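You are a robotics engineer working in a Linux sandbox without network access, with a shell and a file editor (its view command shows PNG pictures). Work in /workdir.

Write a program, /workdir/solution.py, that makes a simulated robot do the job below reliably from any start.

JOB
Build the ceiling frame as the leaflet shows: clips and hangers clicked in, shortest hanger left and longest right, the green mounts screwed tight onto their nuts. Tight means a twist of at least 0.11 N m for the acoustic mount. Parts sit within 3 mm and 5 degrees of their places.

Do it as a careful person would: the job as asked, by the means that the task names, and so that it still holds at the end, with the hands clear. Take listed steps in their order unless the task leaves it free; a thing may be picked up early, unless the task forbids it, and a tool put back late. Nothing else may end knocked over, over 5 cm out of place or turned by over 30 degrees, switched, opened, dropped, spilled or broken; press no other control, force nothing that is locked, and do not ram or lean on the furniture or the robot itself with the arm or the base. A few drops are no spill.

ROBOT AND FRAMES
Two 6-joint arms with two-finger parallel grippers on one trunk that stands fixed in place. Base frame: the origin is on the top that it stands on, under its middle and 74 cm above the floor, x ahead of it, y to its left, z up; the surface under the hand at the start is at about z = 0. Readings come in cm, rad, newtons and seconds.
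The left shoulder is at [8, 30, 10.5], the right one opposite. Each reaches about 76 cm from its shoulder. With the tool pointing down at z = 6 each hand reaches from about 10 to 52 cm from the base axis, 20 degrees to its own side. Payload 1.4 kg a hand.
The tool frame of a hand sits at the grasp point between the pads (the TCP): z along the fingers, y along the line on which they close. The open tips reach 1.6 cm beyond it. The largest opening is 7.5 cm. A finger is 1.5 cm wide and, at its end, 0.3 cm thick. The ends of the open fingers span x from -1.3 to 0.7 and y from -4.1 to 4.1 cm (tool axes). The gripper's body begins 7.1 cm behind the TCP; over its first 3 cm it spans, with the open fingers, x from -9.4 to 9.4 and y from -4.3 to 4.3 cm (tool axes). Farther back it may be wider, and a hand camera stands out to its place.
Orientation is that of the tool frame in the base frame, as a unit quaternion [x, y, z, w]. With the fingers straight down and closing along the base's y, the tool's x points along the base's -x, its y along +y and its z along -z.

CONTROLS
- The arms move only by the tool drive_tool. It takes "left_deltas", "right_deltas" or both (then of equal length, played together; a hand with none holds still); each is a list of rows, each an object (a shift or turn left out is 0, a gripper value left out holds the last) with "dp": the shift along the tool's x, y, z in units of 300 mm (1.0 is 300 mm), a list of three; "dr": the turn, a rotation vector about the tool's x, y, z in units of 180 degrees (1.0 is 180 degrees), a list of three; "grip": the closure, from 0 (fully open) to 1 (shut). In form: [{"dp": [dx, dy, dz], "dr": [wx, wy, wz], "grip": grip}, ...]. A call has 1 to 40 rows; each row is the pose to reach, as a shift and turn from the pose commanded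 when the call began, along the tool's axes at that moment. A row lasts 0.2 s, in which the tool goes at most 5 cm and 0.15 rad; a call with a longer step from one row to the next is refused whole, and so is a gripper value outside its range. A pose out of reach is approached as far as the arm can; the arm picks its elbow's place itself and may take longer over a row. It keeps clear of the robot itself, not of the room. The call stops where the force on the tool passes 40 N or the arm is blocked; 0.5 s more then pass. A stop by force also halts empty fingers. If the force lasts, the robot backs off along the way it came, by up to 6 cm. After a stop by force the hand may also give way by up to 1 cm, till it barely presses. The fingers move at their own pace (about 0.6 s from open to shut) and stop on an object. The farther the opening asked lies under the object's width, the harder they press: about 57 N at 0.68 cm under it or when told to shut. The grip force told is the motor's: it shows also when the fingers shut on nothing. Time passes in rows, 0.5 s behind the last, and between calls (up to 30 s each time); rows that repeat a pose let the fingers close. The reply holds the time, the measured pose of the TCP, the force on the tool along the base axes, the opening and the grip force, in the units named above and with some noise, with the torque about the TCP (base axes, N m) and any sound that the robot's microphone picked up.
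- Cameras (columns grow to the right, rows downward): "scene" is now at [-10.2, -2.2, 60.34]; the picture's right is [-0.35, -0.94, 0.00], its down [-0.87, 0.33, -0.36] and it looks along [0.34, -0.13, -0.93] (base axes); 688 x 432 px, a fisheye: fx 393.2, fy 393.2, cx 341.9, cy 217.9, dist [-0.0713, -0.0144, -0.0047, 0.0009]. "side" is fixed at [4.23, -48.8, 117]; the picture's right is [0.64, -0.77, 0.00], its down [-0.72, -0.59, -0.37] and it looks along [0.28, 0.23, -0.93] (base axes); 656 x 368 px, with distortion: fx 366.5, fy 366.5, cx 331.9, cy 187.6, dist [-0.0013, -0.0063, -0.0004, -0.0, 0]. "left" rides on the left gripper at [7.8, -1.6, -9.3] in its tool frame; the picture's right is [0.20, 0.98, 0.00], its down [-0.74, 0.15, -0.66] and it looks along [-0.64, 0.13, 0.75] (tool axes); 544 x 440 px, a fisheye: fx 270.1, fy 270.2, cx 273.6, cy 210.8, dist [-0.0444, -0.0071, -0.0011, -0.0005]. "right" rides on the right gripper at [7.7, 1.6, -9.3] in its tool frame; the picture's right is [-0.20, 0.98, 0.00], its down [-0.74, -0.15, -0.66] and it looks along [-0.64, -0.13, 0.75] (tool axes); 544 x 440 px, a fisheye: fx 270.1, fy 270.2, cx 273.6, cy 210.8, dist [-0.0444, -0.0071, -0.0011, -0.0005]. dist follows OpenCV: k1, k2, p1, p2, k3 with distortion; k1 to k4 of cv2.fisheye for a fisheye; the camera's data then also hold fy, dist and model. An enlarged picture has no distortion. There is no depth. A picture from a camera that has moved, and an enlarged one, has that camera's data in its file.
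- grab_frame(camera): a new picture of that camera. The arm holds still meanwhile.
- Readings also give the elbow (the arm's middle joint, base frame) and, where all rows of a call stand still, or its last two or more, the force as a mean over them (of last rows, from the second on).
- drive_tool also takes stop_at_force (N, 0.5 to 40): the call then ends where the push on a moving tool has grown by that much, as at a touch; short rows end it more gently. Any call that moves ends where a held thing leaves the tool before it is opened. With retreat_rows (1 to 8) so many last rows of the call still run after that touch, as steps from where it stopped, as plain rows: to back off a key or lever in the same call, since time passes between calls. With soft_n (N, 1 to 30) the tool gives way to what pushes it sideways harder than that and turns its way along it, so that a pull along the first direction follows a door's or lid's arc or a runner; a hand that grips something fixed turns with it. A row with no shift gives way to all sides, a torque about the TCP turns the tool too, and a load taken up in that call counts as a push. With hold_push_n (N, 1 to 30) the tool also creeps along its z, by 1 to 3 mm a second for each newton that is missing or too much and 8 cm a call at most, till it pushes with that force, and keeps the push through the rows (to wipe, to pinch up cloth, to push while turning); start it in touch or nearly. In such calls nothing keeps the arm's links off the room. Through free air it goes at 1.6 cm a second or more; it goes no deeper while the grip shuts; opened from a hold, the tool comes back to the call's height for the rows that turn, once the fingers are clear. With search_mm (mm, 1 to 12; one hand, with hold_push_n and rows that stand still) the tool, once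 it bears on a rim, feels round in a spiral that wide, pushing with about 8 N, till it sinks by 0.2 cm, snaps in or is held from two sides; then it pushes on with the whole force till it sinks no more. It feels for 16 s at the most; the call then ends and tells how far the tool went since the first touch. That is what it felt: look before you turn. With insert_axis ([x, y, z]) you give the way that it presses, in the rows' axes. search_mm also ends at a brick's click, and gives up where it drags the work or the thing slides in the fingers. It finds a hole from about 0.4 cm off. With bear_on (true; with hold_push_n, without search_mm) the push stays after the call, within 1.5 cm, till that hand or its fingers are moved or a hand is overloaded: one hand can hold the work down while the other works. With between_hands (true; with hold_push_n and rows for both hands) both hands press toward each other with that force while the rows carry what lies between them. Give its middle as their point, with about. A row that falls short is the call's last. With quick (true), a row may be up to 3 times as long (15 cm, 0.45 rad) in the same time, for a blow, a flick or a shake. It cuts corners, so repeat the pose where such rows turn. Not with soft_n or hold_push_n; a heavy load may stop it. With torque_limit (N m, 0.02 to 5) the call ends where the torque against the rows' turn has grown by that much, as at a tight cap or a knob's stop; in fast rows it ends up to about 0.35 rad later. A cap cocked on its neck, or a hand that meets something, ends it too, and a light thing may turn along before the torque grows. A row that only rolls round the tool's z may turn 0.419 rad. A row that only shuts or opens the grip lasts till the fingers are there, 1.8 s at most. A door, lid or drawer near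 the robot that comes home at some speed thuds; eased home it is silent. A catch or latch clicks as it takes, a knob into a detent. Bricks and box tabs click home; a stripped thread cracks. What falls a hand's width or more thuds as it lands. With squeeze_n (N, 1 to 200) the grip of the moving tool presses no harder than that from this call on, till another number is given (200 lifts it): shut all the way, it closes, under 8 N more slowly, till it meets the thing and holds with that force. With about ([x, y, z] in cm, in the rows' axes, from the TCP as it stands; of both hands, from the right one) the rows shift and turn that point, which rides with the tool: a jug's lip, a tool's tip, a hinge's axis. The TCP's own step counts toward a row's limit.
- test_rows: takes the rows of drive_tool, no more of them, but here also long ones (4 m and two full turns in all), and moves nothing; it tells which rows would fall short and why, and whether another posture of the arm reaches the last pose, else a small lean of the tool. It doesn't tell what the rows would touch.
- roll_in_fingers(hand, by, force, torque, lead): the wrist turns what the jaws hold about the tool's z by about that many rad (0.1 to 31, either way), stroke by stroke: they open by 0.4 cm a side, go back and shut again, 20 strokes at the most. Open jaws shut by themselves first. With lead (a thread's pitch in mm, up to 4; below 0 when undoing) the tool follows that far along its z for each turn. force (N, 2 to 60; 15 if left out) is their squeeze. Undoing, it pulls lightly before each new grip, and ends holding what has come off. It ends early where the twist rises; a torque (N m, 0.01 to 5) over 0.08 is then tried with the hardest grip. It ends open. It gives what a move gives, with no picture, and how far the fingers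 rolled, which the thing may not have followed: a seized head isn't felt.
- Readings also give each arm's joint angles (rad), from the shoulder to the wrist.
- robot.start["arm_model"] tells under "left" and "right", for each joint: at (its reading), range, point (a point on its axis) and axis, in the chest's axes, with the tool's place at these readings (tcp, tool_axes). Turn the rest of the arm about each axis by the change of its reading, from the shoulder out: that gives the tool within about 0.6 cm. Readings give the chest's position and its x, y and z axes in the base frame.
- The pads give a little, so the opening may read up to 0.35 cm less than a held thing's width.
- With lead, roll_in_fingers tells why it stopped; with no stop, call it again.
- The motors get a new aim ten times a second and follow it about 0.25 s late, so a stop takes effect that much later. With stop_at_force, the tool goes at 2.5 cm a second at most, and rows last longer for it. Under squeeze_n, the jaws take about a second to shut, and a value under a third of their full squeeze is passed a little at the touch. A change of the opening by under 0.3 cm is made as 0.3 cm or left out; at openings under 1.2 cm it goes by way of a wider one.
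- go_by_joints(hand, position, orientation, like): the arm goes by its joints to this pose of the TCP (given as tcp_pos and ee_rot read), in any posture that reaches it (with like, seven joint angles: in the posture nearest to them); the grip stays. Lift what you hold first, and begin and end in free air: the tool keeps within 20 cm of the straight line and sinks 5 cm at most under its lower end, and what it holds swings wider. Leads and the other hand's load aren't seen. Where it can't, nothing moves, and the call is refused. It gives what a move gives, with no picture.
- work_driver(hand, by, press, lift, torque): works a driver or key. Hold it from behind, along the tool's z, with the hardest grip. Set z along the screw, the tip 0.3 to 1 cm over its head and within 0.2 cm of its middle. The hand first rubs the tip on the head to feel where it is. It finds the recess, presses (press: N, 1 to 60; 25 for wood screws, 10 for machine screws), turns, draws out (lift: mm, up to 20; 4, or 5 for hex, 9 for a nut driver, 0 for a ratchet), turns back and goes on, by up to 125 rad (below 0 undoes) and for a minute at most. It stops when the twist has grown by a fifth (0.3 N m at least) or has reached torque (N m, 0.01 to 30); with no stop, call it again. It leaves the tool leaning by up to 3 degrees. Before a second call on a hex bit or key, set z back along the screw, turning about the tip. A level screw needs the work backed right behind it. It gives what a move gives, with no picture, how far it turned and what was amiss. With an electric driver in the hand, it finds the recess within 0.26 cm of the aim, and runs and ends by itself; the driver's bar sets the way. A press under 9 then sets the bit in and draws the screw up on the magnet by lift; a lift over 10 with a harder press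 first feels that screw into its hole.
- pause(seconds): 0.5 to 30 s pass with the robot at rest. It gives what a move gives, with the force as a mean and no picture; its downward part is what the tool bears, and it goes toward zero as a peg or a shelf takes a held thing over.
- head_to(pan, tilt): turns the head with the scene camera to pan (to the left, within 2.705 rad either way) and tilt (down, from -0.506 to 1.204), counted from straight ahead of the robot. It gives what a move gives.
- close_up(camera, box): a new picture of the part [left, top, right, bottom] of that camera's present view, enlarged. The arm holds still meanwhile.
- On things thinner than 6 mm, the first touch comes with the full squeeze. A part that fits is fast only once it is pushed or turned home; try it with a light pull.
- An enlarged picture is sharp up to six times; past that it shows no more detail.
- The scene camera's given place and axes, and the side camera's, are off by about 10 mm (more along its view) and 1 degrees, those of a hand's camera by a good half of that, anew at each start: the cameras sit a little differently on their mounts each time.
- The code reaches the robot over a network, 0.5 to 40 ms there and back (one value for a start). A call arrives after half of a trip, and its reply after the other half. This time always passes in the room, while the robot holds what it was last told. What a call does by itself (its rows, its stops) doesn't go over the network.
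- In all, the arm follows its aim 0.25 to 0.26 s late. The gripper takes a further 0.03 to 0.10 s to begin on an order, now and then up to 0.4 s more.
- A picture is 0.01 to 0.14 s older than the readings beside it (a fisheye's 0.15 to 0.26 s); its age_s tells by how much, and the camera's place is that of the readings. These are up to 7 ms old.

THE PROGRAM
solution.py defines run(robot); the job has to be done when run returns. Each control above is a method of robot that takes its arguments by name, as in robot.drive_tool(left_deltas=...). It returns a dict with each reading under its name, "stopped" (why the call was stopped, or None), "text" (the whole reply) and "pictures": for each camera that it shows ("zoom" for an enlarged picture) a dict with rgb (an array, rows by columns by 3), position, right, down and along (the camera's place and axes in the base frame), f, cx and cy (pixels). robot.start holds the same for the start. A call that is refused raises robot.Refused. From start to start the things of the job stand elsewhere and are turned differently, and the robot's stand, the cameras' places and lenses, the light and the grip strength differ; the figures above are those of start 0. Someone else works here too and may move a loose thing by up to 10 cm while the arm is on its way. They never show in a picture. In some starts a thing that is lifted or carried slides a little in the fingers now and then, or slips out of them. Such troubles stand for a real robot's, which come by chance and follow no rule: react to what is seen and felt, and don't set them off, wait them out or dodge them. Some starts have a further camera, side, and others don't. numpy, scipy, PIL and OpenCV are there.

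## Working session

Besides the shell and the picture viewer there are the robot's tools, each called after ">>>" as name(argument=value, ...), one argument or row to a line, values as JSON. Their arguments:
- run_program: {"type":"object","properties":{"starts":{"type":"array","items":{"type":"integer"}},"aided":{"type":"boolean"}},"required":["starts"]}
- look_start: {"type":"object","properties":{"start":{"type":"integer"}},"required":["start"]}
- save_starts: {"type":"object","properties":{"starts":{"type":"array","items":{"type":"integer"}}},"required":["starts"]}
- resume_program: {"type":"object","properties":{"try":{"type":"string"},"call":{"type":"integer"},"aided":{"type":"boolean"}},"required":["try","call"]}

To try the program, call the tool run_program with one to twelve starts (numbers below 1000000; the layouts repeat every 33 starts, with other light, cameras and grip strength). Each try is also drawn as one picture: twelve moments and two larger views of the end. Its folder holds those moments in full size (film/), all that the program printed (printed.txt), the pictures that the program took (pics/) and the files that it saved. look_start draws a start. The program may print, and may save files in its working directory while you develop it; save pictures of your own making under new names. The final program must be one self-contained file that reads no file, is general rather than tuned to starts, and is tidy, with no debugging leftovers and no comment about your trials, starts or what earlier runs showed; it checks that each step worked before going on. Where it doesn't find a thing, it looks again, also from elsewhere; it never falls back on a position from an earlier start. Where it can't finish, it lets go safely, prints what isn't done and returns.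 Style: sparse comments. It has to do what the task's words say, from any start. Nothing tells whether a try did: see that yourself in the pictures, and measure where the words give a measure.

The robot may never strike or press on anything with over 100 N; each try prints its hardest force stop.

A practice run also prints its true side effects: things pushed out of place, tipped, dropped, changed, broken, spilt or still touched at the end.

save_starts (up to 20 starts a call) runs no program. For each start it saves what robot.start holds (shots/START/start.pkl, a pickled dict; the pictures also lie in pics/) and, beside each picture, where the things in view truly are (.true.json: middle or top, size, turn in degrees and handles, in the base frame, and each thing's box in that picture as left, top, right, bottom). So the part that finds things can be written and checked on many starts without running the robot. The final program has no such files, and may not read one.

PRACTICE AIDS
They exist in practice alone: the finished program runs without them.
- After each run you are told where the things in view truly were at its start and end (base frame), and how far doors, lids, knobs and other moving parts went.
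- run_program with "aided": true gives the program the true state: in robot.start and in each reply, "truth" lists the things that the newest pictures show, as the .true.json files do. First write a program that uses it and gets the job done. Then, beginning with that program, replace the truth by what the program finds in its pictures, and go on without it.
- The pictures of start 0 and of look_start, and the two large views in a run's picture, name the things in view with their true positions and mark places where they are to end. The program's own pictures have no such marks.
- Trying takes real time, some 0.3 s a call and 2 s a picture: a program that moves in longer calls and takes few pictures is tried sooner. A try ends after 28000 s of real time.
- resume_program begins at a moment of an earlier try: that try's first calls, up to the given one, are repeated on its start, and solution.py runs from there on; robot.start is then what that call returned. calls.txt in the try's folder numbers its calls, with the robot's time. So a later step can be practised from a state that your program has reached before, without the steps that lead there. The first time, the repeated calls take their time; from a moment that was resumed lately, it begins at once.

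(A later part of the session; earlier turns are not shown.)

```bash
cd /workdir && wc -l src/*.py && cat src/00_geometry.py src/10_models.py
```

```text
  189 src/00_geometry.py
  194 src/10_models.py
  218 src/20_vision.py
   91 src/30_kinematics.py
  281 src/40_arm.py
  228 src/50_table.py
  194 src/60_planning.py
  200 src/70_job.py
  334 src/80_skills.py
 1929 total
"""Builds the ceiling frame: channels, clips, hangers and mounts, in the leaflet's order.

Lengths are in cm. Poses are 4x4 matrices; twists are (shift, rotation vector).
"""
import itertools

import cv2
import numpy as np
from scipy.spatial.transform import Rotation

DEG = np.pi / 180


class Trouble(Exception):
    """A step did not work."""


class Blocked(Trouble):
    """The hand has met something on its way."""


class Lost(Trouble):
    """A part is no longer where it was known to be."""

    def __init__(self, part):
        super().__init__(f'the {part.kind.name} is gone')
        part.lost = True


# ---------------------------------------------------------------- geometry

def shift(x=0.0, y=0.0, z=0.0):
    T = np.eye(4)
    T[:3, 3] = x, y, z
    return T


def turn(axis, angle):
    """Rotation about x, y or z by an angle, or by an array of angles."""
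    i = 'xyz'.index(axis)
    j, k = (i + 1) % 3, (i + 2) % 3
    T = np.zeros(np.shape(angle) + (4, 4))
    T[..., i, i] = T[..., 3, 3] = 1
    T[..., j, j] = T[..., k, k] = np.cos(angle)
    T[..., k, j] = np.sin(angle)
    T[..., j, k] = -T[..., k, j]
    return T


def inv(T):
    out = np.zeros_like(T)
    out[..., :3, :3] = np.swapaxes(T[..., :3, :3], -1, -2)
    out[..., :3, 3:] = -out[..., :3, :3] @ T[..., :3, 3:]
    out[..., 3, 3] = 1
    return out


def apply(T, points):
    return np.asarray(points) @ np.swapaxes(T[..., :3, :3], -1, -2) + T[..., None, :3, 3]


def twist(x):
    x = np.asarray(x, float)
    T = np.zeros(x.shape[:-1] + (4, 4))
    T[..., :3, :3] = Rotation.from_rotvec(x[..., 3:]).as_matrix()
    T[..., :3, 3] = x[..., :3]
    T[..., 3, 3] = 1
    return T


def untwist(T):
    return np.concatenate([T[..., :3, 3], Rotation.from_matrix(T[..., :3, :3]).as_rotvec()], -1)


def adjoint(T):
    """Takes a small twist in the frame T to the frame that T is given in."""
    R = T[:3, :3]
    return np.block([[R, np.cross(T[:3, 3], R.T).T], [np.zeros((3, 3)), R]])


def moved(cov, T):
    A = adjoint(T)
    return A @ cov @ A.T


def spread(shifts, degrees):
    """Covariance of a twist."""
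    return np.diag(np.r_[np.broadcast_to(shifts, 3), np.broadcast_to(degrees, 3) * DEG] ** 2)


def gap(A, B):
    """Distance and angle (degrees) between two poses."""
    x = untwist(inv(A) @ B)
    return np.linalg.norm(x[..., :3], axis=-1), np.linalg.norm(x[..., 3:], axis=-1) / DEG


def heading(T):
    return np.arctan2(T[1, 0] - T[0, 1], T[0, 0] + T[1, 1])


def flat(x, y, yaw):
    return shift(x, y) @ turn('z', yaw)


def rectangle(x0, x1, y0, y1, z, inset=0.0):
    x0, x1 = min(x0, x1) + inset, max(x0, x1) - inset
    y0, y1 = min(y0, y1) + inset, max(y0, y1) - inset
    return np.array([(x0, y0, z), (x1, y0, z), (x1, y1, z), (x0, y1, z)])


def circle(r, z, n=24):
    a = np.arange(n) * 2 * np.pi / n
    return np.c_[r * np.cos(a), r * np.sin(a), np.full(n, z)]


def box(x0, x1, y0, y1, z0, z1):
    return np.array([rectangle(x0, x1, y0, y1, z0), rectangle(x0, x1, y0, y1, z1)])


def cylinder(r, z0, z1, n=24):
    return np.array([circle(r, z0, n), circle(r, z1, n)])


class Shape:
    """A body made of convex solids, each a stack of rings of corners; telltale weighs what sets it apart."""

    def __init__(self, solids, telltale=lambda x, y, z: np.isfinite(x)):
        self.solids, self.telltale = solids, telltale
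        starts, ends, faces1, faces2, planes = [], [], [], [], []
        for S in solids:
            rings, n, _ = S.shape
            nxt = np.roll(S, -1, 1)
            sides = np.cross(nxt[1:] - S[:-1], S[1:] - nxt[:-1]).reshape(-1, 3)
            caps = [np.cross(S[i] - S[i].mean(0), nxt[i] - S[i].mean(0)).sum(0) for i in (0, -1)]
            normals = np.vstack([sides, caps])
            at = np.vstack([S[:-1].reshape(-1, 3), S[0, 0], S[-1, 0]])
            normals /= np.linalg.norm(normals, axis=1, keepdims=True)
            normals *= np.sign(((at - S.mean((0, 1))) * normals).sum(1))[:, None]
            planes.append(np.c_[normals, (normals * at).sum(1)])
            sides = normals[:-2].reshape(rings - 1, n, 3)
            bands = np.concatenate([np.tile(normals[-2], (1, n, 1)), sides, np.tile(normals[-1], (1, n, 1))])
            starts += [S, S[:-1]]
            ends += [nxt, S[1:]]
            faces1 += [bands[:-1], sides]
            faces2 += [bands[1:], np.roll(sides, 1, 1)]
        self.starts, self.ends, self.faces1, self.faces2 = (
            np.vstack([a.reshape(-1, 3) for a in group]) for group in (starts, ends, faces1, faces2))
        self.smooth = (self.faces1 * self.faces2).sum(1) > 0.93
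        self.planes = np.vstack(planes)
        self.first = np.cumsum([0] + [len(p) for p in planes[:-1]])
        self.low, self.high = self.starts.min(0), self.starts.max(0)
        self.middle = (self.low + self.high) / 2
        self.radius = np.linalg.norm(self.high - self.middle)

    def emphasis(self, points):
        """Weights that give the telltale points up to half of the say."""
        marks = self.telltale(*points.T)
        return np.where(marks, marks * np.clip((marks == 0).sum() / (marks.sum() + 1), 1, 10), 1)

    def placed(self, T):
        return [apply(T, S) for S in self.solids]

    def hides(self, eye, points, slack=0.0):
        """Which points lie behind the body, grown by slack, as seen from eye."""
        rays = points - eye
        length = np.linalg.norm(rays, axis=1)
        hidden = np.linalg.norm(np.cross(rays, self.middle - eye), axis=1) < (self.radius + slack) * length
        if hidden.any():
            rate = (self.planes[:, :3] @ rays[hidden].T).astype('f4') + np.float32(1e-9)
            t = (self.planes[:, 3:] - self.planes[:, :3] @ eye[:, None] + slack - 0.004).astype('f4') / rate
            enter = np.maximum.reduceat(np.where(rate < 0, t, 0), self.first)
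            leave = np.minimum.reduceat(np.where(rate < 0, 9, t), self.first)
            hidden[hidden] = (enter < np.minimum(leave, 1 - 0.03 / length[hidden])).any(0)
        return hidden

    def edge_points(self, eye, step):
        """Edge numbers and fractions along them of points that face eye, about step rad apart."""
        sight = eye - (self.starts + self.ends) / 2
        far = np.linalg.norm(sight, axis=1)
        sight /= far[:, None]
        c1, c2 = (self.faces1 * sight).sum(1), (self.faces2 * sight).sum(1)
        shown = np.where(self.smooth, c1 * c2 < 0, np.maximum(c1, c2) > 0.05)
        n = np.linalg.norm(np.cross(self.ends - self.starts, sight), axis=1) / far / step
        n = np.where(shown & (n > 0.3), np.clip(n, 1, 150), 0).astype(int)
        edge = np.repeat(np.arange(len(n)), n)
        return edge, (np.arange(len(edge)) - np.repeat(np.cumsum(n) - n, n) + 0.5) / n[edge]

    def at(self, edge, fraction):
        return self.starts[edge] + fraction[:, None] * (self.ends[edge] - self.starts[edge])
# ---------------------------------------------------------------- the things

SIDES = (1, -1)
ROWS = (10.5, 0.0, -10.5)
COLUMNS = (7.2, -7.2)
UPRIGHT, DOWN = np.eye(4), turn('y', np.pi)


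def jig_shape():
    def block(x0, x1, y0, y1, top):
        return np.array([rectangle(x0, x1, y0, y1, 1.2), rectangle(x0, x1, y0, y1, top - 0.3),
                         rectangle(x0, x1, y0, y1, top, 0.3)])

    def pocket(end, top):
        return Shape([block(end, end + 1.34, -3.71, 3.71, top)]
                     + [block(end - 1.26, end, 2.41 * s, 3.71 * s, top) for s in SIDES])

    solids = [box(-13.5, 13.5, -17, 17, 0, 1.2)]
    for s in SIDES:
        for y in ROWS:
            solids += pocket(11.56, 4.1).placed(flat(0, y, (1 - s) * np.pi / 2))
        for x in COLUMNS:
            solids += pocket(15.06, 2.3).placed(flat(x, 0, s * np.pi / 2))
        solids += [cylinder(0.37, 1.2, 1.22, 16) + [12.3 * s, 15.8 * t, 0] for t in SIDES]
    return Shape(solids)


def channel_shape(length, tabs):
    a = length / 2
    solids = [box(-a, a, -2.35, 2.35, 0, 0.08)]
    for s in SIDES:
        solids += [box(-a, a, 2.27 * s, 2.35 * s, 0.08, 1.72), box(-a, a, 1.75 * s, 2.35 * s, 1.72, 1.8)]
        if tabs:
            solids.append(np.array([rectangle(x * s, 1.68 * s, -1.2, 1.2, z)
                                    for x, z in ((1.35, 0.08), (1.35, 0.45), (1.6, 0.75))]))
    return Shape(solids, lambda x, y, z: (np.abs(x) > a - 0.01) | (np.abs(y) < 1.3))


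def clip_shape():
    solids = [box(-2.7, 2.7, -2.11, 2.11, 2.84, 3.07), cylinder(0.36, 3.07, 3.09, 16)]
    for s in SIDES:
        solids.append(box(2.45 * s, 2.7 * s, -2.11, 2.11, 1.1, 2.84))
        solids.append(np.array([rectangle(2.45 * s, 2.7 * s, -y, y, z)
                                for y, z in ((1.27, 0), (1.715, 0.42), (1.715, 1.1))]))
    return Shape(solids)


def hanger_shape(length):
    return Shape([np.array([rectangle(-1.3, 1.3, -1.7, 1.7, 0, 0.36), rectangle(-1.3, 1.3, -1.7, 1.7, 0.4)]),
                  box(-1.3, 1.3, 1.46, 1.7, 0.4, 2.82), box(-1.3, 1.3, -1.46, -1.7, 0.4, 2.82),
                  box(-1.3, 1.3, -1.7, 1.7, 2.82, 3.08), cylinder(0.575, 3.08, 3.58, 6),
                  cylinder(0.575, length - 1.57, length - 1.07, 6),
                  np.array([circle(0.27, 3.58), circle(0.27, length - 0.12), circle(0.19, length)])],
                 lambda x, y, z: (z > 4) * (1 + ((z > length - 0.13) | (np.hypot(x, y) > 0.4))))


def mount_shape():
    return Shape([cylinder(1.58, 0, 0.3), cylinder(1.45, 0.3, 2.6), cylinder(1.9, 2.6, 2.9),
                  cylinder(0.38, 2.9, 2.92, 16)])


def finger_shape(opening):
    def ring(z, thick, side):
        u = (1.6 - z) / 6.4
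        back, inner = -0.7 - 5.8 * u, -0.05 + 0.36 * u
        corners = ((0.6, inner), (back, inner), (back, (inner + thick) / 2), (0.6, thick))
        return [(x, side * (opening / 2 + y), z) for x, y in corners]

    levels = ((1.6, 0.27), (-1.02, 0.736), (-4.8, 2.33))
    return Shape([np.array([ring(*a, s), ring(*b, s)]) for s in SIDES for a, b in zip(levels, levels[1:])])


def hand_balls(opening, side):
    """The gripper and its camera as balls (x, y, z, radius) in the tool frame."""
    finger = [(0.45, 1.45, 0.16), (-0.6, 1.45, 0.16), (0.35, 0.4, 0.27), (-1.55, 0.4, 0.25), (0.25, -1, 0.4),
              (-1.3, -1, 0.35), (-2.7, -1, 0.3), (-0.2, -2.8, 0.8), (-2.2, -2.8, 0.65), (-4.1, -2.8, 0.5),
              (-0.6, -5, 1.25), (-3.2, -5, 1.0), (-5.9, -5, 0.8), (-8.3, -5.8, 1.0)]
    return np.array([(x, s * (opening / 2 + r), z, r) for x, z, r in finger for s in SIDES]
                    + [(x, y, -8.6, 2.0) for x in (-1.2, -7.6) for y in (-3.2, 0, 3.2)]
                    + [(-4.4, 0, -12, 3.6), (3.5, -0.8 * side, -12.5, 1.6), (8.4, -1.7 * side, -9.8, 2.3)])


class Grasp:
    """A tool pose in a part's frame. A final one serves to fit the part, a rough one only to shift it."""

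    def __init__(self, pose, width, final, price):
        self.pose, self.width, self.final, self.price = pose, width, final, price
        self.rough = price >= 2


def pinches(point, width, headings, leans, depth, final=(), price=0.0, cants=(0,), tilt=UPRIGHT):
    """Grasps with the middle of the fingertips depth past point; a positive lean lowers the camera."""
    return [Grasp(shift(*point) @ inv(tilt) @ turn('z', h * DEG) @ turn('x', cant * DEG) @ turn('y', -lean * DEG)
                  @ DOWN @ shift(z=depth - 1.6), width, lean in final, price + abs(cant) / 20)
            for h in headings for lean in leans for cant in cants]


class Kind:
    """A sort of part. Its odd rests and grasps are for when it has fallen; least is the score of a true sighting."""

    def __init__(self, name, shape, least, entry, symmetry, tilts, grasps, odd_tilts=(), odd_grasps=(), boxes=None):
        self.name, self.shape, self.least, self.entry = name, shape, least, entry
        self.alike = turn('z', np.arange(symmetry) * 2 * np.pi / symmetry)
        self.rests = [self.rest(tilt) for tilt in tilts]
        self.all_rests = self.rests + [self.rest(tilt) for tilt in odd_tilts]
        self.grasps, self.all_grasps = grasps, grasps + list(odd_grasps)
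        self.boxes = np.array(boxes or [(shape.low, shape.high)], float)
        self.family = [self]
        balls = []
        for low, high in self.boxes:
            r = min((high - low).min() / 2, 1.0)
            grid = [np.linspace(a + r, b - r, int(np.ceil((b - a - 2 * r) / 2.5)) + 1) for a, b in zip(low, high)]
            balls += [(*p, r) for p in itertools.product(*grid)]
        self.balls = np.array(balls)

    def rest(self, tilt):
        """The pose in which the part, turned so, lies on the table with its middle over the origin."""
        middle = apply(tilt, [self.shape.middle])[0]
        return shift(-middle[0], -middle[1], -apply(tilt, self.shape.starts)[:, 2].min()) @ tilt

    def tumbles(self):
        """Tilts that come near to every way in which the part may lie on uneven ground."""
        leans = np.arange(0, 23 if self in CHANNELS else 181, 22.5) * DEG
        return [turn('y', lean) @ turn('z', roll) for lean in leans for roll in np.linspace(
            0, np.pi, 1 if self is MOUNT else max(2 * round(4 * np.sin(lean)), 1), endpoint=False)]


def channel_kind(name, length):
    grasps = []
    for lean, s in itertools.product(range(-24, 41, 8), SIDES):
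        height, way = 0.7 + 0.6 * abs(np.sin(lean * DEG)), ([90 - 90 * s], [lean], 0)
        for x in (0, 3, -3, 6, -6):
            grasps += pinches((x - 0.9 * s, 0, height), 4.7, *way, final=[lean], price=abs(x) / 4)
        for x, y in itertools.product((3.5, -3.5), (2.05, -2.05)):
            grasps += pinches((x - 0.9 * s, y, height + 0.1), 0.6, *way, price=2)
    return Kind(name, channel_shape(length, length < 25), 0.42, 1.1, 2, [UPRIGHT], grasps)


def clip_kind():
    grasps = pinches((0, 0, 2.1), 5.4, (90, 270), range(-36, 55, 6), 0.5, final=range(-30, 43))
    grasps += pinches((0, 0, 2.95), 4.2, (0, 180), range(-36, 61, 6), 0.7)
    grasps += pinches((0, 0, 2.4), 5.4, (70, 90, 110, 250, 270, 290), (40, 46, 52), 0.5, price=2, cants=CANTS)
    odd = pinches((0, 0, 1.8), 5.4, (90, 270), range(60, 320, 8), 0.5, price=0.3)
    for s in SIDES:
        odd += pinches((2.57 * s, 0, 1.7), 4.2, (0, 180), range(0, 360, 8), 0.5, price=0.5)
    return Kind('clip', clip_shape(), 0.44, 2.9, 2, [UPRIGHT], grasps,
                [DOWN, turn('x', np.pi / 2), turn('y', np.pi / 2)], odd)


def hanger_kind(name, length, droop, hold, width):
    lying, on_wall = turn('y', (90 + droop) * DEG), turn('y', (90 + 1.45 * droop) * DEG) @ turn('z', np.pi / 2)
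    grasps = pinches((0, 0, length - 1.3), 1.0, (0, 180), range(-30, 43, 6), 0.6, final=range(-30, 43))
    grasps += pinches((0, 0, hold), width, (0, 180), range(52, 141, 8), 0.4)
    grasps += pinches((-0.4, 0, 1.8), 3.4, (0, 180), range(-24, 49, 8), 0.4, price=2, tilt=lying)
    grasps += pinches((-0.9, 0, 1.6), 4.0, [h for h in range(0, 360, 30) if h % 180], range(16, 49, 8), 0.4,
                      price=3, tilt=lying)
    odd = pinches((0, 0, hold), width, (60, 90, 120, 240, 270, 300), range(4, 141, 8), 0.4, price=0.3)
    odd += pinches((0, 0, 1.7), 3.4, (0, 180), range(48, 313, 12), 0.4, price=0.6)
    odd += pinches((0, 0, 2.9), 2.6, (90, 270), [*range(48, 133, 12), *range(228, 313, 12)], 0.4, price=0.6)
    boxes = [((-1.3, -1.7, 0), (1.3, 1.7, 3.1)), ((-0.5, -0.5, 3.1), (0.5, 0.5, length))]
    return Kind(name, hanger_shape(length), 0.34, 1.75, 2, [lying, UPRIGHT], grasps, [on_wall], odd, boxes)


def mount_kind():
    grasps = pinches((0, 0, 2.75), 3.8, range(0, 360, 15), range(0, 57, 8), 0.8, final=range(41))
    grasps += pinches((0, 0, 2.5), 3.8, range(0, 360, 8), (46, 52), 0.7, price=2, cants=CANTS)
    odd = pinches((0, 0, 2.75), 3.8, (0, 180), [*range(64, 137, 8), *range(-136, -23, 8)], 0.6, price=0.3)
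    odd += pinches((0, 0, 0.15), 3.16, range(0, 360, 15), range(-180, -123, 8), 0.6, price=0.3)
    odd += pinches((0, 0, 0.15), 3.16, range(0, 360, 15), (132, 140, 148), 0.6, price=0.3)
    return Kind('mount', mount_shape(), 0.42, 1.0, 24, [UPRIGHT], grasps, [DOWN, turn('y', 83 * DEG)], odd)


CANTS = (0, 20, -20)
CHANNELS = LONG, SHORT = channel_kind('long channel', 30), channel_kind('short channel', 23)
CLIP, MOUNT = clip_kind(), mount_kind()
HANGERS = [hanger_kind('short hanger', 7.5, 0, 6.2, 1.0), hanger_kind('medium hanger', 9.5, 0, 8.2, 1.0),
           hanger_kind('long hanger', 11.5, 6, 7.0, 0.58)]
LONG.family = SHORT.family = CHANNELS
HANGERS[0].family = HANGERS[1].family = HANGERS[2].family = HANGERS
JIG = jig_shape()
LEAFLET = Shape([box(0, 0.3, -21.15, 21.15, 0, 30.2)])

# The head's pole and the arms' bases as boxes, and the balls round a hand that the robot keeps off them
STAND = [(shift(), (-4.4, -4.4, 0), (4.4, 4.4, 7.4), 0),
         (shift(0.6, 0, 9) @ turn('y', -20 * DEG), (-2, -2.1, 0), (2, 2.1, 60), 0),
         *[(shift(6, 30 * s), (-3.5, -y, 0), (3.5, y, z), 0) for s in SIDES for y, z in ((10.9, 7), (3.5, 13.3))]]
GUARD = np.array([(-3.95, 0, -7.15, 7.4), (8.3, -1.85, -11.3, 2), (-0.35, 3.5, -0.5, 2), (-0.35, -3.5, -0.5, 2)])

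# The places in the jig's frame, step by step
STEPS = [[(LONG, shift(x, 0, 1.2) @ turn('z', np.pi / 2)) for x in COLUMNS],
         [(SHORT, shift(0, y, 3.0)) for y in ROWS],
         [(CLIP, shift(x, y, 1.9) @ turn('z', np.pi / 2)) for x in COLUMNS for y in ROWS],
         *[[(kind, shift(0, y, 3.08))] for kind, y in zip(HANGERS, ROWS)],
         [(MOUNT, shift(0, y, 2.01 + kind.shape.high[2])) for kind, y in zip(HANGERS, ROWS)]]
```

```bash
cd /workdir && cat src/20_vision.py
```

```text
# ---------------------------------------------------------------- vision

class View:
    """An undistorted picture. Poses here are those of a body in the camera's frame."""

    def __init__(self, picture):
        self.rgb = picture['rgb']
        self.f = picture['f']
        self.centre = np.array([picture['cx'], picture['cy']])
        self.given = camera_pose(picture)
        self.log = cv2.GaussianBlur(np.log(self.rgb.astype('f4') + 25), (0, 0), 0.8)
        self.edges = self.field = None

    def pixels(self, Q):
        return Q[..., :2] / np.maximum(Q[..., 2:], 0.1) * self.f + self.centre

    def inside(self, uv, margin=3):
        return ((uv > margin) & (uv < np.array(self.rgb.shape[1::-1]) - 1 - margin)).all(-1)

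    def on_plane(self, camera, uv, z):
        rays = np.c_[(uv - self.centre) / self.f, np.ones(len(uv))] @ camera[:3, :3].T
        return camera[:2, 3] + rays[:, :2] * ((z - camera[2, 3]) / np.minimum(rays[:, 2:], -1e-3))

    def edge_pixels(self):
        """Pixels on edges, and the direction across each."""
        if self.edges is None:
            gx, gy = (cv2.Sobel(self.log, cv2.CV_32F, d, 1 - d) / 4 for d in (1, 0))
            a, b, c = (gx * gx).sum(2), (gy * gy).sum(2), (gx * gy).sum(2)
            angle = 0.5 * np.arctan2(2 * c, a - b)
            size = 1000 * np.sqrt(0.5 * (a + b + np.hypot(a - b, 2 * c)))
            found = cv2.Canny((size * np.cos(angle)).astype('i2'), (size * np.sin(angle)).astype('i2'),
                              50, 90, L2gradient=True)
            v, u = np.nonzero(found)
            self.edges = np.c_[u, v], angle[v, u]
        return self.edges

    def disregard(self, shape, T):
        """Forgets the edge pixels that lie along a body's edges."""
        _, known, across = self.outline(shape, T, step=1.5)
        far = edge_distances(np.round(known[:, ::-1]).astype(int), np.arctan2(across[:, 1], across[:, 0]),
                             self.rgb.shape[:2])
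        uv, angle = self.edge_pixels()
        keep = far[sector_of(angle), uv[:, 1], uv[:, 0]] > 2.5
        self.edges, self.field = (uv[keep], angle[keep]), None

    def blank(self, cover):
        """Forgets the edge pixels that lie on or behind bodies."""
        mask = np.zeros(self.rgb.shape[:2], 'u1')
        for shape, T, _ in cover:
            for solid in shape.placed(T):
                corners = self.pixels(solid.reshape(-1, 3)).clip(-9999, 9999).astype('i4')
                if solid[..., 2].min() > 1:
                    cv2.fillConvexPoly(mask, cv2.convexHull(corners), 1)
        uv, angle = self.edge_pixels()
        keep = cv2.dilate(mask, np.ones((5, 5)))[uv[:, 1], uv[:, 0]] == 0
        self.edges = uv[keep], angle[keep]

    def outline(self, shape, T, cover=(), step=6):
        """The body's visible edge points, their pixels and the picture's direction across them."""
        edge, fraction = shape.edge_points(inv(T)[:3, 3], step / self.f)
        Q = apply(T, shape.at(edge, fraction))
        keep = (Q[:, 2] > 1) & self.inside(self.pixels(Q))
        for other, place, slack in list(cover) + [(shape, T, 0)]:
            back = inv(place)
            keep[keep] = ~other.hides(back[:3, 3], apply(back, Q[keep]), slack)
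        edge, fraction = edge[keep], fraction[keep]
        uv = self.pixels(Q[keep])
        along = self.pixels(apply(T, shape.at(edge, fraction + 1e-3))) - uv
        along /= np.linalg.norm(along, axis=1, keepdims=True) + 1e-12
        return shape.at(edge, fraction), uv, along[:, ::-1] * [1, -1]

    def crossings(self, uv, across, reach):
        """Offsets and weights of the strongest edges along short lines through uv."""
        steps = np.arange(-reach - 2, reach + 3)
        profile = 0
        for side in (-2, 0, 2):
            at = ((uv + side * across[:, ::-1] * [1, -1])[:, None] + steps[:, None] * across[:, None]).astype('f4')
            profile += cv2.remap(self.log, at[..., 0], at[..., 1], cv2.INTER_LINEAR,
                                 borderMode=cv2.BORDER_REPLICATE) / 3
        slope = np.linalg.norm(profile[:, 2:] - profile[:, :-2], axis=2)
        a, b, c = slope[:, :-2], slope[:, 1:-1], slope[:, 2:]
        strength = np.where((b >= a) & (b > c), b, 0)
        offset = steps[2:-2] + 0.5 * (a - c) / np.minimum(a - 2 * b + c, -1e-6)
        best = np.argsort(-strength, 1)[:, :6]
        strength = np.take_along_axis(strength, best, 1)
        return np.take_along_axis(offset, best, 1), (strength / (strength + 0.08)) ** 2

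    def fit(self, shape, prior, cov, cover=(), start=None, reach=8):
        """Draws the body's edges onto the picture's, given its likely pose and the spread of that."""
        T = prior if start is None else start
        stiffness = np.linalg.inv(cov)
        for reach in (reach, max(reach // 2, 4), 3):
            points, uv, across = self.outline(shape, T, cover)
            if len(points) < 12:
                return Fit(prior, np.zeros((6, 6)))
            offsets, strengths = self.crossings(uv, across, reach)
            for width in np.geomspace(reach / 2, max(reach / 6, 0.8), 6):
                Q = apply(T, points)
                errors = offsets - ((self.pixels(Q) - uv) * across).sum(1)[:, None]
                votes = strengths * np.exp(-0.5 * (errors / width) ** 2)
                total = votes.sum(1)
                weight = total / (total + 0.15) * np.minimum(2 * total, 1)
                error = (votes * errors).sum(1) / (total + 1e-9)
                g = np.c_[across, -(across * Q[:, :2]).sum(1) / Q[:, 2]] * (self.f / Q[:, 2:]) @ T[:3, :3]
                J = np.c_[g, np.cross(points, g)]
                weighted = J.T * weight / max(1.2, width) ** 2
                away = untwist(inv(prior) @ T)
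                T = T @ twist(np.linalg.solve(weighted @ J + stiffness, weighted @ error - stiffness @ away))
        marks = shape.telltale(*points.T)
        return Fit(T, weighted @ J, len(points), np.average(weight, weights=shape.emphasis(points)),
                   np.average(weight, weights=(marks == 0) + 1e-3), marks @ (weight - 0.25),
                   np.sqrt(away @ stiffness @ away))

    def search(self, shape, prior, cov, cover=(), seed=0):
        """Tries many poses round the likely one and keeps that whose edges lie best."""
        points, _, across = self.outline(shape, prior, cover)
        if len(points) < 12:
            return prior
        if self.field is None:
            uv, angle = self.edge_pixels()
            self.field = edge_distances(uv[:, ::-1], angle, self.rgb.shape[:2])
        random = np.random.default_rng(seed)
        some = np.argsort(random.random(len(points)) / shape.emphasis(points))[:200]
        points, emphasis = points[some].astype('f4'), shape.emphasis(points[some])
        sector = sector_of(np.arctan2(across[some, 1], across[some, 0]))
        root = np.linalg.cholesky(cov).T
        tries = random.normal(size=(2000, 6))
        for width, keep, jitter in ((8, 80, .4), (6, 50, .25), (4, 30, .15), (3, 20, .08), (2, 1, 0)):
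            uv = self.pixels(apply((prior @ twist(tries @ root)).astype('f4'), points))
            u, v = np.clip(uv + 0.5, 0, np.array(self.rgb.shape[1::-1]) - 1).astype(int).transpose(2, 0, 1)
            score = np.where(self.inside(uv, 0), np.exp(-self.field[sector, v, u] / width), 0.25)
            score = score @ emphasis / emphasis.sum()
            tries = tries[np.argsort(0.002 * (tries ** 2).sum(1) - score)[:keep]]
            tries = np.vstack([tries, np.repeat(tries, 800 // keep, 0)
                               + jitter * random.normal(size=(800 // keep * keep, 6))])
        return prior @ twist(tries[0] @ root)

    def locate(self, shape, prior, cov, cover=(), searches=2):
        starts = [prior] + [self.search(shape, prior, cov, cover, seed) for seed in range(searches)]
        fits = [self.fit(shape, prior, cov, cover, start) for start in starts]
        return max(fits, key=lambda fit: fit.score - 0.002 * fit.surprise ** 2)


class Fit:
    """How well the picture bears out all edge points (score), the plain ones, and the telltale ones (proof)."""

    def __init__(self, pose, information, count=0, score=0.0, plain=0.0, proof=0.0, surprise=0.0):
        self.pose, self.information, self.count = pose, information, count
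        self.score, self.plain, self.proof, self.surprise = score, plain, proof, surprise
        self.world = None


def camera_pose(picture):
    U, _, V = np.linalg.svd(np.stack([picture['right'], picture['down'], picture['along']], 1))
    T = shift(*picture['position'])
    T[:3, :3] = U @ V
    return T


def sector_of(angle):
    return np.round(angle / np.pi * 12).astype(int) % 12


def edge_distances(cells, angle, size):
    """For each of twelve directions, the distance from each cell to an edge that runs so."""
    layers = []
    for k in range(12):
        near = np.abs((angle - k * np.pi / 12 + np.pi / 2) % np.pi - np.pi / 2) < 14 * DEG
        empty = np.ones(size, 'u1')
        empty[tuple(cells[near].T)] = 0
        layers.append(np.minimum(cv2.distanceTransform(empty, cv2.DIST_L2, 3), 99))
    return np.array(layers)


class Scan:
    """Slides the outlines of bodies, as seen from above, over a picture of the table."""
    CELL = 0.25

    def __init__(self, view, camera, area):
        self.view, self.camera = view, camera
        self.corner = np.array(area[::2], float)
        self.size = ((np.array(area[1::2]) - self.corner) / self.CELL).astype(int)
        self.levels = {}

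    def level(self, z):
        if z not in self.levels:
            uv, angle = self.view.edge_pixels()
            at = self.view.on_plane(self.camera, uv, z)
            along = self.view.on_plane(self.camera, uv + np.c_[-np.sin(angle), np.cos(angle)], z) - at
            cells = np.round((at - self.corner) / self.CELL).astype(int)
            keep = ((cells >= 0) & (cells < self.size)).all(1)
            far = edge_distances(cells[keep], np.arctan2(along[keep, 1], along[keep, 0]), self.size)
            near = np.exp(-0.5 * (far * self.CELL / 0.3) ** 2)
            self.levels[z] = near * (1 - 0.5 * np.roll(near, 6, 0))
        return self.levels[z]

    def best(self, shape, yaws, count):
        """The scores and poses of the likeliest spots for a shape that stands over the origin."""
        eye = np.array([0, 0, 300.0])
        edge, fraction = shape.edge_points(eye, shape.radius / 8 / 300)
        points, along = shape.at(edge, fraction), (shape.ends - shape.starts)[edge]
        keep = ~shape.hides(eye, points) & (np.abs(along[:, 2]) < 0.3 * np.linalg.norm(along, axis=1))
        some = np.random.default_rng(0).permutation(np.flatnonzero(keep))[:90]
        points, direction = points[some], np.arctan2(along[some, 1], along[some, 0])
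        layers = [self.level(round(z / 0.3) * 0.3) for z in points[:, 2]]
        best, best_yaw = np.zeros(self.size, 'f4'), np.zeros(self.size, 'f4')
        for yaw in yaws:
            total = np.zeros(self.size, 'f4')
            cells = np.round(apply(turn('z', yaw), points)[:, :2] / self.CELL).astype(int)
            for (i, j), layer, sector in zip(cells, layers, sector_of(direction + yaw)):
                total[max(-i, 0):-i if i > 0 else None, max(-j, 0):-j if j > 0 else None] += layer[
                    sector, max(i, 0):i if i < 0 else None, max(j, 0):j if j < 0 else None]
            best_yaw[total > best] = yaw
            best = np.maximum(best, total)
        peaks = np.argwhere((best >= cv2.dilate(best, np.ones((11, 11)))) & (best > 0.25 * len(points)))
        peaks = sorted(map(tuple, peaks), key=lambda cell: -best[cell])[:count]
        return [(best[cell] / len(points), flat(*(self.corner + np.array(cell) * self.CELL), best_yaw[cell]))
                for cell in peaks]
```

```bash
cd /workdir && cat src/30_kinematics.py src/40_arm.py
```

```text
# ---------------------------------------------------------------- kinematics

JOINT_AXES = 'zyyyxz'
LINKS = [shift(2, 0, 10.5), shift(z=26.4), shift(z=25.22), shift(z=7.41), shift(), shift(4.39, 0, 16.62)]
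LOW = np.array([-2.5, -1.53, 0.1, -1.29, -1.53, -2.055])
HIGH = np.array([2.5, 2.05, 2.8, 1.776, 1.53, 2.055])
STIFFNESS = np.array([80, 80, 80, 10, 10, 10.0])  # N m / rad


def chain(base, q):
    """The frame behind each joint, and last the tool's."""
    frames, T = [], base
    for i, axis in enumerate(JOINT_AXES):
        frames.append(T @ turn(axis, q[..., i]))
        T = frames[-1] @ LINKS[i]
    return frames + [T]


def joints(base, tool):
    """Joint angles for tool poses; the elbow's angle is 0 where they are too far."""
    W = inv(base) @ tool @ inv(LINKS[5])
    x, y, z = np.moveaxis(W[..., :3, 3], -1, 0)
    swing = np.arctan2(y, x)
    W = turn('z', -swing) @ W
    pitch = np.arctan2(W[..., 0, 2], W[..., 2, 2]) % (2 * np.pi)
    lean = -np.arcsin(np.clip(W[..., 1, 2], -1, 1))
    roll = np.arctan2(W[..., 1, 0], W[..., 1, 1])
    out, up = np.hypot(x, y) - 2 - 7.41 * np.sin(pitch), z - 10.5 - 7.41 * np.cos(pitch)
    elbow = np.arccos(np.clip((out ** 2 + up ** 2 - 26.4 ** 2 - 25.22 ** 2) / (2 * 26.4 * 25.22), -1, 1))
    shoulder = np.arctan2(out, up) - np.arctan2(25.22 * np.sin(elbow), 26.4 + 25.22 * np.cos(elbow))
    return np.stack([swing, shoulder, elbow, pitch - shoulder - elbow, lean, roll], -1)


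def room_in_joints(q):
    return np.minimum(q - LOW, HIGH - q).min(-1)


def gravity_torques(q):
    frames = chain(np.eye(4), q)
    at = [T[..., :3, 3] for T in frames]
    weights = [(1, 1.4, (at[1] + at[2]) / 2), (2, 1.0, (at[2] + at[3]) / 2), (3, 0.45, at[4]),
               (5, 0.9, apply(frames[6], [[-3, 0, -10]])[..., 0, :])]
    return np.stack([
        sum((frames[j][..., :3, 'xyz'.index(axis)] * np.cross(where - at[j], [0, 0, -0.0981 * mass])).sum(-1)
            for last, mass, where in weights if last >= j)
        for j, axis in enumerate(JOINT_AXES)], -1)


class Calibration:
    """Learns, from where a camera finds itself to be, how it differs from what is read."""

    def __init__(self, model, mean, sigma, noise):
        self.model, self.noise = model, noise
        self.mean, self.stiffness = np.array(mean, float), np.diag(np.asarray(sigma, float) ** -2)
        self.values, self.cov = self.mean.copy(), np.linalg.inv(self.stiffness)
        self.readings, self.poses, self.roots = [], [], []

    def slopes(self, readings):
        poses = self.model(self.values, readings)
        steps = 1e-5 * np.eye(len(self.values))
        return poses, np.stack([untwist(inv(poses) @ self.model(self.values + s, readings)) / 1e-5 for s in steps], -1)

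    def predict(self, reading):
        """The camera's pose, and the covariance of that in its own frame."""
        poses, J = self.slopes(reading[None])
        return poses[0], J[0] @ self.cov @ J[0].T + self.noise

    def fix(self, which, mean, information):
        self.mean[which] = self.values[which] = mean
        self.stiffness[which, which] = information
        self.update()

    def add(self, reading, pose, information):
        information = np.linalg.solve(np.eye(6) + information @ self.noise, information)
        size, axes = np.linalg.eigh((information + information.T) / 2)
        self.readings.append(reading)
        self.poses.append(pose)
        self.roots.append((axes * np.sqrt(np.maximum(size, 0))).T)
        self.update()

    def update(self):
        self.cov = np.linalg.inv(self.stiffness)
        readings, seen, roots = np.array(self.readings), np.array(self.poses), np.array(self.roots)
        for _ in range(2 if self.poses else 0):
            poses, J = self.slopes(readings)
            error = (roots @ untwist(inv(poses) @ seen)[..., None])[..., 0]
            trust = 1 / (1 + (error ** 2).sum(1) / 25) if len(seen) > 8 else np.ones(len(seen))
            J = roots @ J
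            self.cov = np.linalg.inv(np.einsum('n,nia,nib->ab', trust, J, J) + self.stiffness)
            self.values += self.cov @ (np.einsum('n,nia,ni->a', trust, J, error)
                                       - self.stiffness @ (self.values - self.mean))
# ---------------------------------------------------------------- the robot

class Link:
    """Passes calls on to the robot and keeps its last readings."""

    def __init__(self, robot):
        self.robot = robot
        self.start = self.readings = robot.start
        self.snaps = 0

    def __call__(self, name, **arguments):
        try:
            reply = getattr(self.robot, name)(**arguments)
        except self.robot.Refused as refusal:
            raise Trouble(f'{name} was refused: {refusal}')
        if 'left_tcp_pos' in reply:
            self.readings = reply
        self.snaps += 'snap' in reply['text']
        return reply

    def picture(self, camera, points, least, most=170):
        """An enlarged picture that takes in points (camera frame), 2 * least to 2 * most pixels wide."""
        lens = self.start['pictures'][camera]
        points = np.array(points, float)
        off = np.linalg.norm(points[:, :2], axis=1, keepdims=True) + 1e-9
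        angle = np.arctan2(off, points[:, 2:])
        size = np.array(lens['rgb'].shape[1::-1])
        uv = points[:, :2] / off * lens['f'] * angle * (1 - 0.05 * angle ** 2) + [lens['cx'], lens['cy']]
        shown = ((uv > 0) & (uv < size)).all(1)
        uv = uv[shown] if shown.any() else uv.clip(0, size)
        low, high = uv.min(0), uv.max(0)
        half = int(np.clip((high - low).max() / 2 + 12, least, most))
        u, v = map(int, np.clip((low + high) / 2, half, size - half))
        reply = self('close_up', camera=camera, box=[u - half, v - half, u + half, v + half])
        return View(reply['pictures']['zoom'])


class Look:
    """A picture, with what is known of where its camera was and of what rides in front of it."""

    def __init__(self, view, calibration, reading, riders=()):
        self.view, self.calibration, self.reading = view, calibration, reading
        self.riders = list(riders)
        self.camera, self.cov = calibration.predict(reading)

    def cover(self, bodies):
        return self.riders + [(shape, inv(self.camera) @ pose, 0.1) for shape, pose in bodies]

    def sees(self, points, bodies=()):
        """Which points are in the picture and not covered."""
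        Q = apply(inv(self.camera), points)
        free = (Q[:, 2] > 1) & self.view.inside(self.view.pixels(Q))
        for other, place, slack in self.cover(bodies):
            free[free] = ~other.hides(inv(place)[:3, 3], apply(inv(place), Q[free]), slack)
        return free

    def find(self, shape, pose, doubt, bodies=(), searches=1):
        prior = inv(self.camera) @ pose
        own = moved(self.cov, inv(prior))
        fit = self.view.locate(shape, prior, doubt + own, self.cover(bodies), searches)
        blame = own @ np.linalg.solve(doubt + own, untwist(inv(prior) @ fit.pose))
        fit.world = self.camera @ fit.pose @ twist(-blame)
        return fit

    def learn(self, fit, pose, doubt):
        A = adjoint(inv(fit.pose))
        information = np.linalg.solve(np.eye(6) + fit.information @ doubt, fit.information)
        self.calibration.add(self.reading, pose @ inv(fit.pose), A.T @ information @ A)
        self.camera, self.cov = self.calibration.predict(self.reading)

    def seen(self, fit):
        """The body's pose as this camera's arm has to aim at it."""
        return self.camera @ fit.pose


class Head:
    def __init__(self, link):
        self.link = link
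        sigma = np.r_[1, 1, 1.5, np.full(3, DEG), np.full(3, 0.3), np.full(3, 0.2 * DEG)]
        self.calibration = Calibration(lambda v, given: twist(v[6:]) @ given @ twist(v[:6]),
                                       np.zeros(12), sigma, spread(0.05, 0.05))

    def look_at(self, x, y, half=150):
        tilt = min(1.2, np.arctan2(62, np.hypot(x + 8, y)))
        self.link('head_to', pan=float(np.arctan2(y, x + 8)), tilt=float(tilt))
        view = self.link.picture('scene', [[0, 0, 1]], half, half)
        self.look = Look(view, self.calibration, view.given)
        return self.look

    def zoom(self, points):
        view = self.link.picture('scene', apply(inv(self.look.camera), points), 40)
        return Look(view, self.calibration, view.given)


class Arm:
    def __init__(self, link, name):
        self.link, self.name = link, name
        self.side = 1 if name == 'left' else -1
        self.base = shift(6, 30 * self.side)
        self.mount = inv(self.read_tool()) @ camera_pose(link.start['pictures'][name])
        self.held = None
        self.ready = False
        self.failed = []
        # base shift and tilt, joint offsets, joint sag per N m, camera shift and turn
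        mean = np.r_[0, 0, 0, np.r_[0, -0.6, 0, np.zeros(6), 0, 0.05, 0, 0.5, 1.0, 0] * DEG, np.zeros(6)]
        sigma = np.r_[1.5, 1.5, 0.6, np.r_[0.6, 0.6, 1.5, np.full(6, 2.2), 0.01, 0.06, 0.1, 0.3, 0.5, 0.5] * DEG,
                      0.45, 0.45, 0.9, np.full(3, 0.5 * DEG)]
        self.calibration = Calibration(self.camera_model, mean, sigma, spread(0.12, 0.25))

    def read(self, what):
        return self.link.readings[f'{self.name}_{what}']

    def read_tool(self):
        T = shift(*self.read('tcp_pos'))
        T[:3, :3] = Rotation.from_quat(self.read('ee_rot')).as_matrix()
        return T

    def q(self):
        return joints(self.base, self.read_tool())

    def frames(self, q, values=None):
        """Where the links truly are at the read angles q."""
        v = self.calibration.values if values is None else values
        return chain(self.base @ twist(v[:6]), q + v[6:12] + v[12:18] * gravity_torques(q))

    def camera_model(self, values, q):
        return self.frames(q, values)[-1] @ self.mount @ twist(values[18:])

    def tool(self):
        return self.frames(self.q())[-1]

    def eye(self):
        """The camera's true pose in the tool frame."""
        return self.mount @ twist(self.calibration.values[18:])

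    def solve(self, tool):
        """The read angles at which the tool truly has this pose."""
        v = self.calibration.values
        q = joints(self.base @ twist(v[:6]), tool) - v[6:12]
        return q - v[12:18] * gravity_torques(q)

    def drive(self, poses, opening=None, origin=None, **options):
        """Plays read poses as rows, counted from origin or else from where the tool is read to be."""
        origin = self.read_tool() if origin is None else origin
        for first in range(0, len(poses), 40):
            steps = untwist(inv(origin) @ poses[first:first + 40])
            rows = [{'dp': (x[:3] / 30).tolist(), 'dr': (x[3:] / np.pi).tolist()} for x in steps]
            if opening is not None:
                rows[0]['grip'] = float(np.clip(1 - opening / 7.5, 0, 1))
            reply = self.link('drive_tool', **{f'{self.name}_deltas': rows}, **options)
            if self.held and self.read('grip_width') < max(0.4 * self.held.width, 0.2):
                raise Lost(self.release())
            if reply['stopped']:
                break
            origin = poses[first:first + 40][-1]
        return reply

    def follow(self, path, step=4.0, opening=None, **options):
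        """Moves through read joint angles, step cm a row at most."""
        poses = chain(self.base, between(path, 0.01))[-1]
        distance, angle = gap(poses[:-1], poses[1:])
        run = np.r_[0, np.cumsum(np.maximum(distance / step, angle / min(7.0, 2.5 * step)))]
        marks = np.linspace(0, run[-1], int(run[-1]) + 2)[1:]
        marks = np.r_[marks[:-1], marks[-1] - 0.3 * marks[0], marks[-1]] if run[-1] > 1 else marks
        q = np.stack([np.interp(marks, run, column) for column in between(path, 0.01).T], 1)
        return self.drive(chain(self.base, q)[-1], opening, **options)

    def go(self, tool, step=1.5, opening=None, **options):
        """Goes straight toward a true pose."""
        here, aim = self.read_tool(), chain(self.base, self.solve(tool))[-1]
        distance, angle = gap(here, aim)
        rows = int(max(distance / step, angle / (3 * step))) + 1
        fractions = np.r_[np.arange(1, rows + 1) / rows, 1]
        return self.drive(here @ twist(np.outer(fractions, untwist(inv(here) @ aim))), opening, **options)

    def reach(self, tool, step=1.5, within=0.1):
        """Goes to a true pose and corrects what the soft joints leave; tells whether it got there."""
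        for _ in range(4):
            reply = self.go(tool, step)
            if self.ease() or reply['stopped']:
                raise Blocked(f'the {self.name} hand has met something')
            off = np.linalg.norm((self.tool() - tool)[:3, 3] * (1, 1, 0.5))
            if off < within or 'out of reach' in reply['text']:
                break
        return off < within + 0.15

    def trace(self, tools, opening=None, **options):
        """Plays true poses as rows."""
        return self.drive(chain(self.base, self.solve(np.array(tools)))[-1], opening, **options)

    def push(self, q, before, after):
        """Changes the downward force of the tool, which rests at q, by straining the soft joints."""
        frames = chain(self.base, q)
        levers = [T[:3, 'xyz'.index(axis)] @ np.cross(frames[6][:3, 3] - T[:3, 3], (0, 0, -0.01))
                  for T, axis in zip(frames, JOINT_AXES)]
        forces = np.r_[np.linspace(before, after, int(abs(after - before) / 2) + 2), after]
        poses = chain(self.base, q + np.outer(forces, levers / STIFFNESS))[-1]
        return self.drive(poses[1:], origin=poses[0])

    def ease(self):
        """Takes back a push or pull that the tool is left with; tells whether there was one."""
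        force = self.read('wrist_force')[2]
        if abs(force) > 7:
            self.push(self.q(), force, 0)
        return abs(force) > 7

    def feel_down(self, most):
        """Lowers the tool till it no longer follows, and eases off; tells whether it met something."""
        top, lag = self.read('tcp_pos')[2], 0
        while lag < 0.7 and top - self.read('tcp_pos')[2] < most:
            before = self.read_tool()
            self.drive(np.array([shift(z=-0.3) @ before] * 2))
            sunk = before[2, 3] - self.read('tcp_pos')[2]
            lag = lag + 0.3 - sunk if sunk < 0.15 else 0
        if lag >= 0.7:
            self.drive(np.array([shift(z=lag) @ self.read_tool()] * 2))
        return lag >= 0.7

    def feel_round(self, goal):
        """Feels for a hole, pushing straight down."""
        self.drive(np.array([self.read_tool()] * 2), hold_push_n=8, search_mm=4, insert_axis=(-goal[2, :3]).tolist())
        self.ease()

    def release(self):
        part, self.held = self.held, None
        part.pose, part.in_hand = self.tool() @ part.in_hand, None
        return part

    def grip(self, opening, **options):
        self.drive(np.array([self.read_tool()] * 2), opening, **options)
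        return self.read('grip_width')

    def look(self, points, least=100):
        """A picture of points, given as the arm would aim at them."""
        view = self.link.picture(self.name, apply(inv(self.tool() @ self.eye()), points), least, 200)
        riders = [(finger_shape(self.read('grip_width')), inv(self.eye()), 0.08),
                  (Shape([box(-9.4, 1, -6, 6, -9, -6.3)]), inv(self.eye()), 0)]
        return Look(view, self.calibration, joints(self.base, view.given @ inv(self.mount)), riders)

    def has_in_view(self, part):
        camera = self.tool() @ self.eye()
        x, y, z = apply(inv(camera), part.corners()).T
        sight = camera[:3, 3] - part.middle()
        return ((np.abs(x) < 0.9 * z) & (y > -0.8 * z) & (y < 0.15 * z)).all() and np.linalg.norm(sight) < 1.5 * sight[2]

    def find_fingers(self, earlier):
        """Measures the camera's place on the hand; it counts once two pictures agree."""
        view = self.link.picture(self.name, apply(inv(self.mount), [(0, 4, 2), (0, -4, 2), (0, 0, -2)]), 110)
        prior = spread((0.45, 0.45, 0.9), 0.5)
        fit = view.locate(finger_shape(self.read('grip_width')), inv(self.mount), moved(prior, self.mount), (), 4)
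        if fit.score > 0.3:
            for other in earlier:
                if gap(fit.pose, other)[0] < 0.08:
                    A = adjoint(inv(fit.pose))
                    mean = (untwist(inv(fit.pose @ self.mount)) + untwist(inv(other @ self.mount))) / 2
                    self.calibration.fix(slice(18, 24), mean, np.linalg.inv(prior) + A.T @ fit.information @ A)
                    return True
            earlier.append(fit.pose)
        return False

    def balls(self, q, opening, held=None):
        """Middles and radii of balls that fill the arm from its elbow on, and what it holds."""
        frames = self.frames(q)
        hand = hand_balls(opening, self.side)
        if held:
            hand = np.vstack([hand, held.balls_in_hand()])
        elbow, wrist, end = (frames[i][..., None, :3, 3] for i in (2, 3, 4))
        links = [elbow + (wrist - elbow) * t for t in (0, 0.25, 0.5, 0.75, 1)] + [end]
        return np.concatenate(links + [apply(frames[-1], hand[:, :3])], -2), np.r_[np.full(6, 4.5), hand[:, 3]]

    def silhouette(self):
        frames = self.frames(self.q())
        solids = Shape([cylinder(6, 0, 16, 8)]).placed(self.base)
        for i, length in ((1, 26.4), (2, 25.2), (3, 7.4), (5, 17)):
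            solids += Shape([cylinder(5.5, -4, length + 2, 8)]).placed(frames[i])
        return Shape(solids + Shape([box(0, 10, -3.5, 3.5, -14, -8)]).placed(frames[6]))


def between(path, step):
    pieces = [np.linspace(a, b, int(np.abs(b - a).max() / step) + 2)[1:] for a, b in zip(path[:-1], path[1:])]
    return np.vstack([path[0]] + pieces)
```

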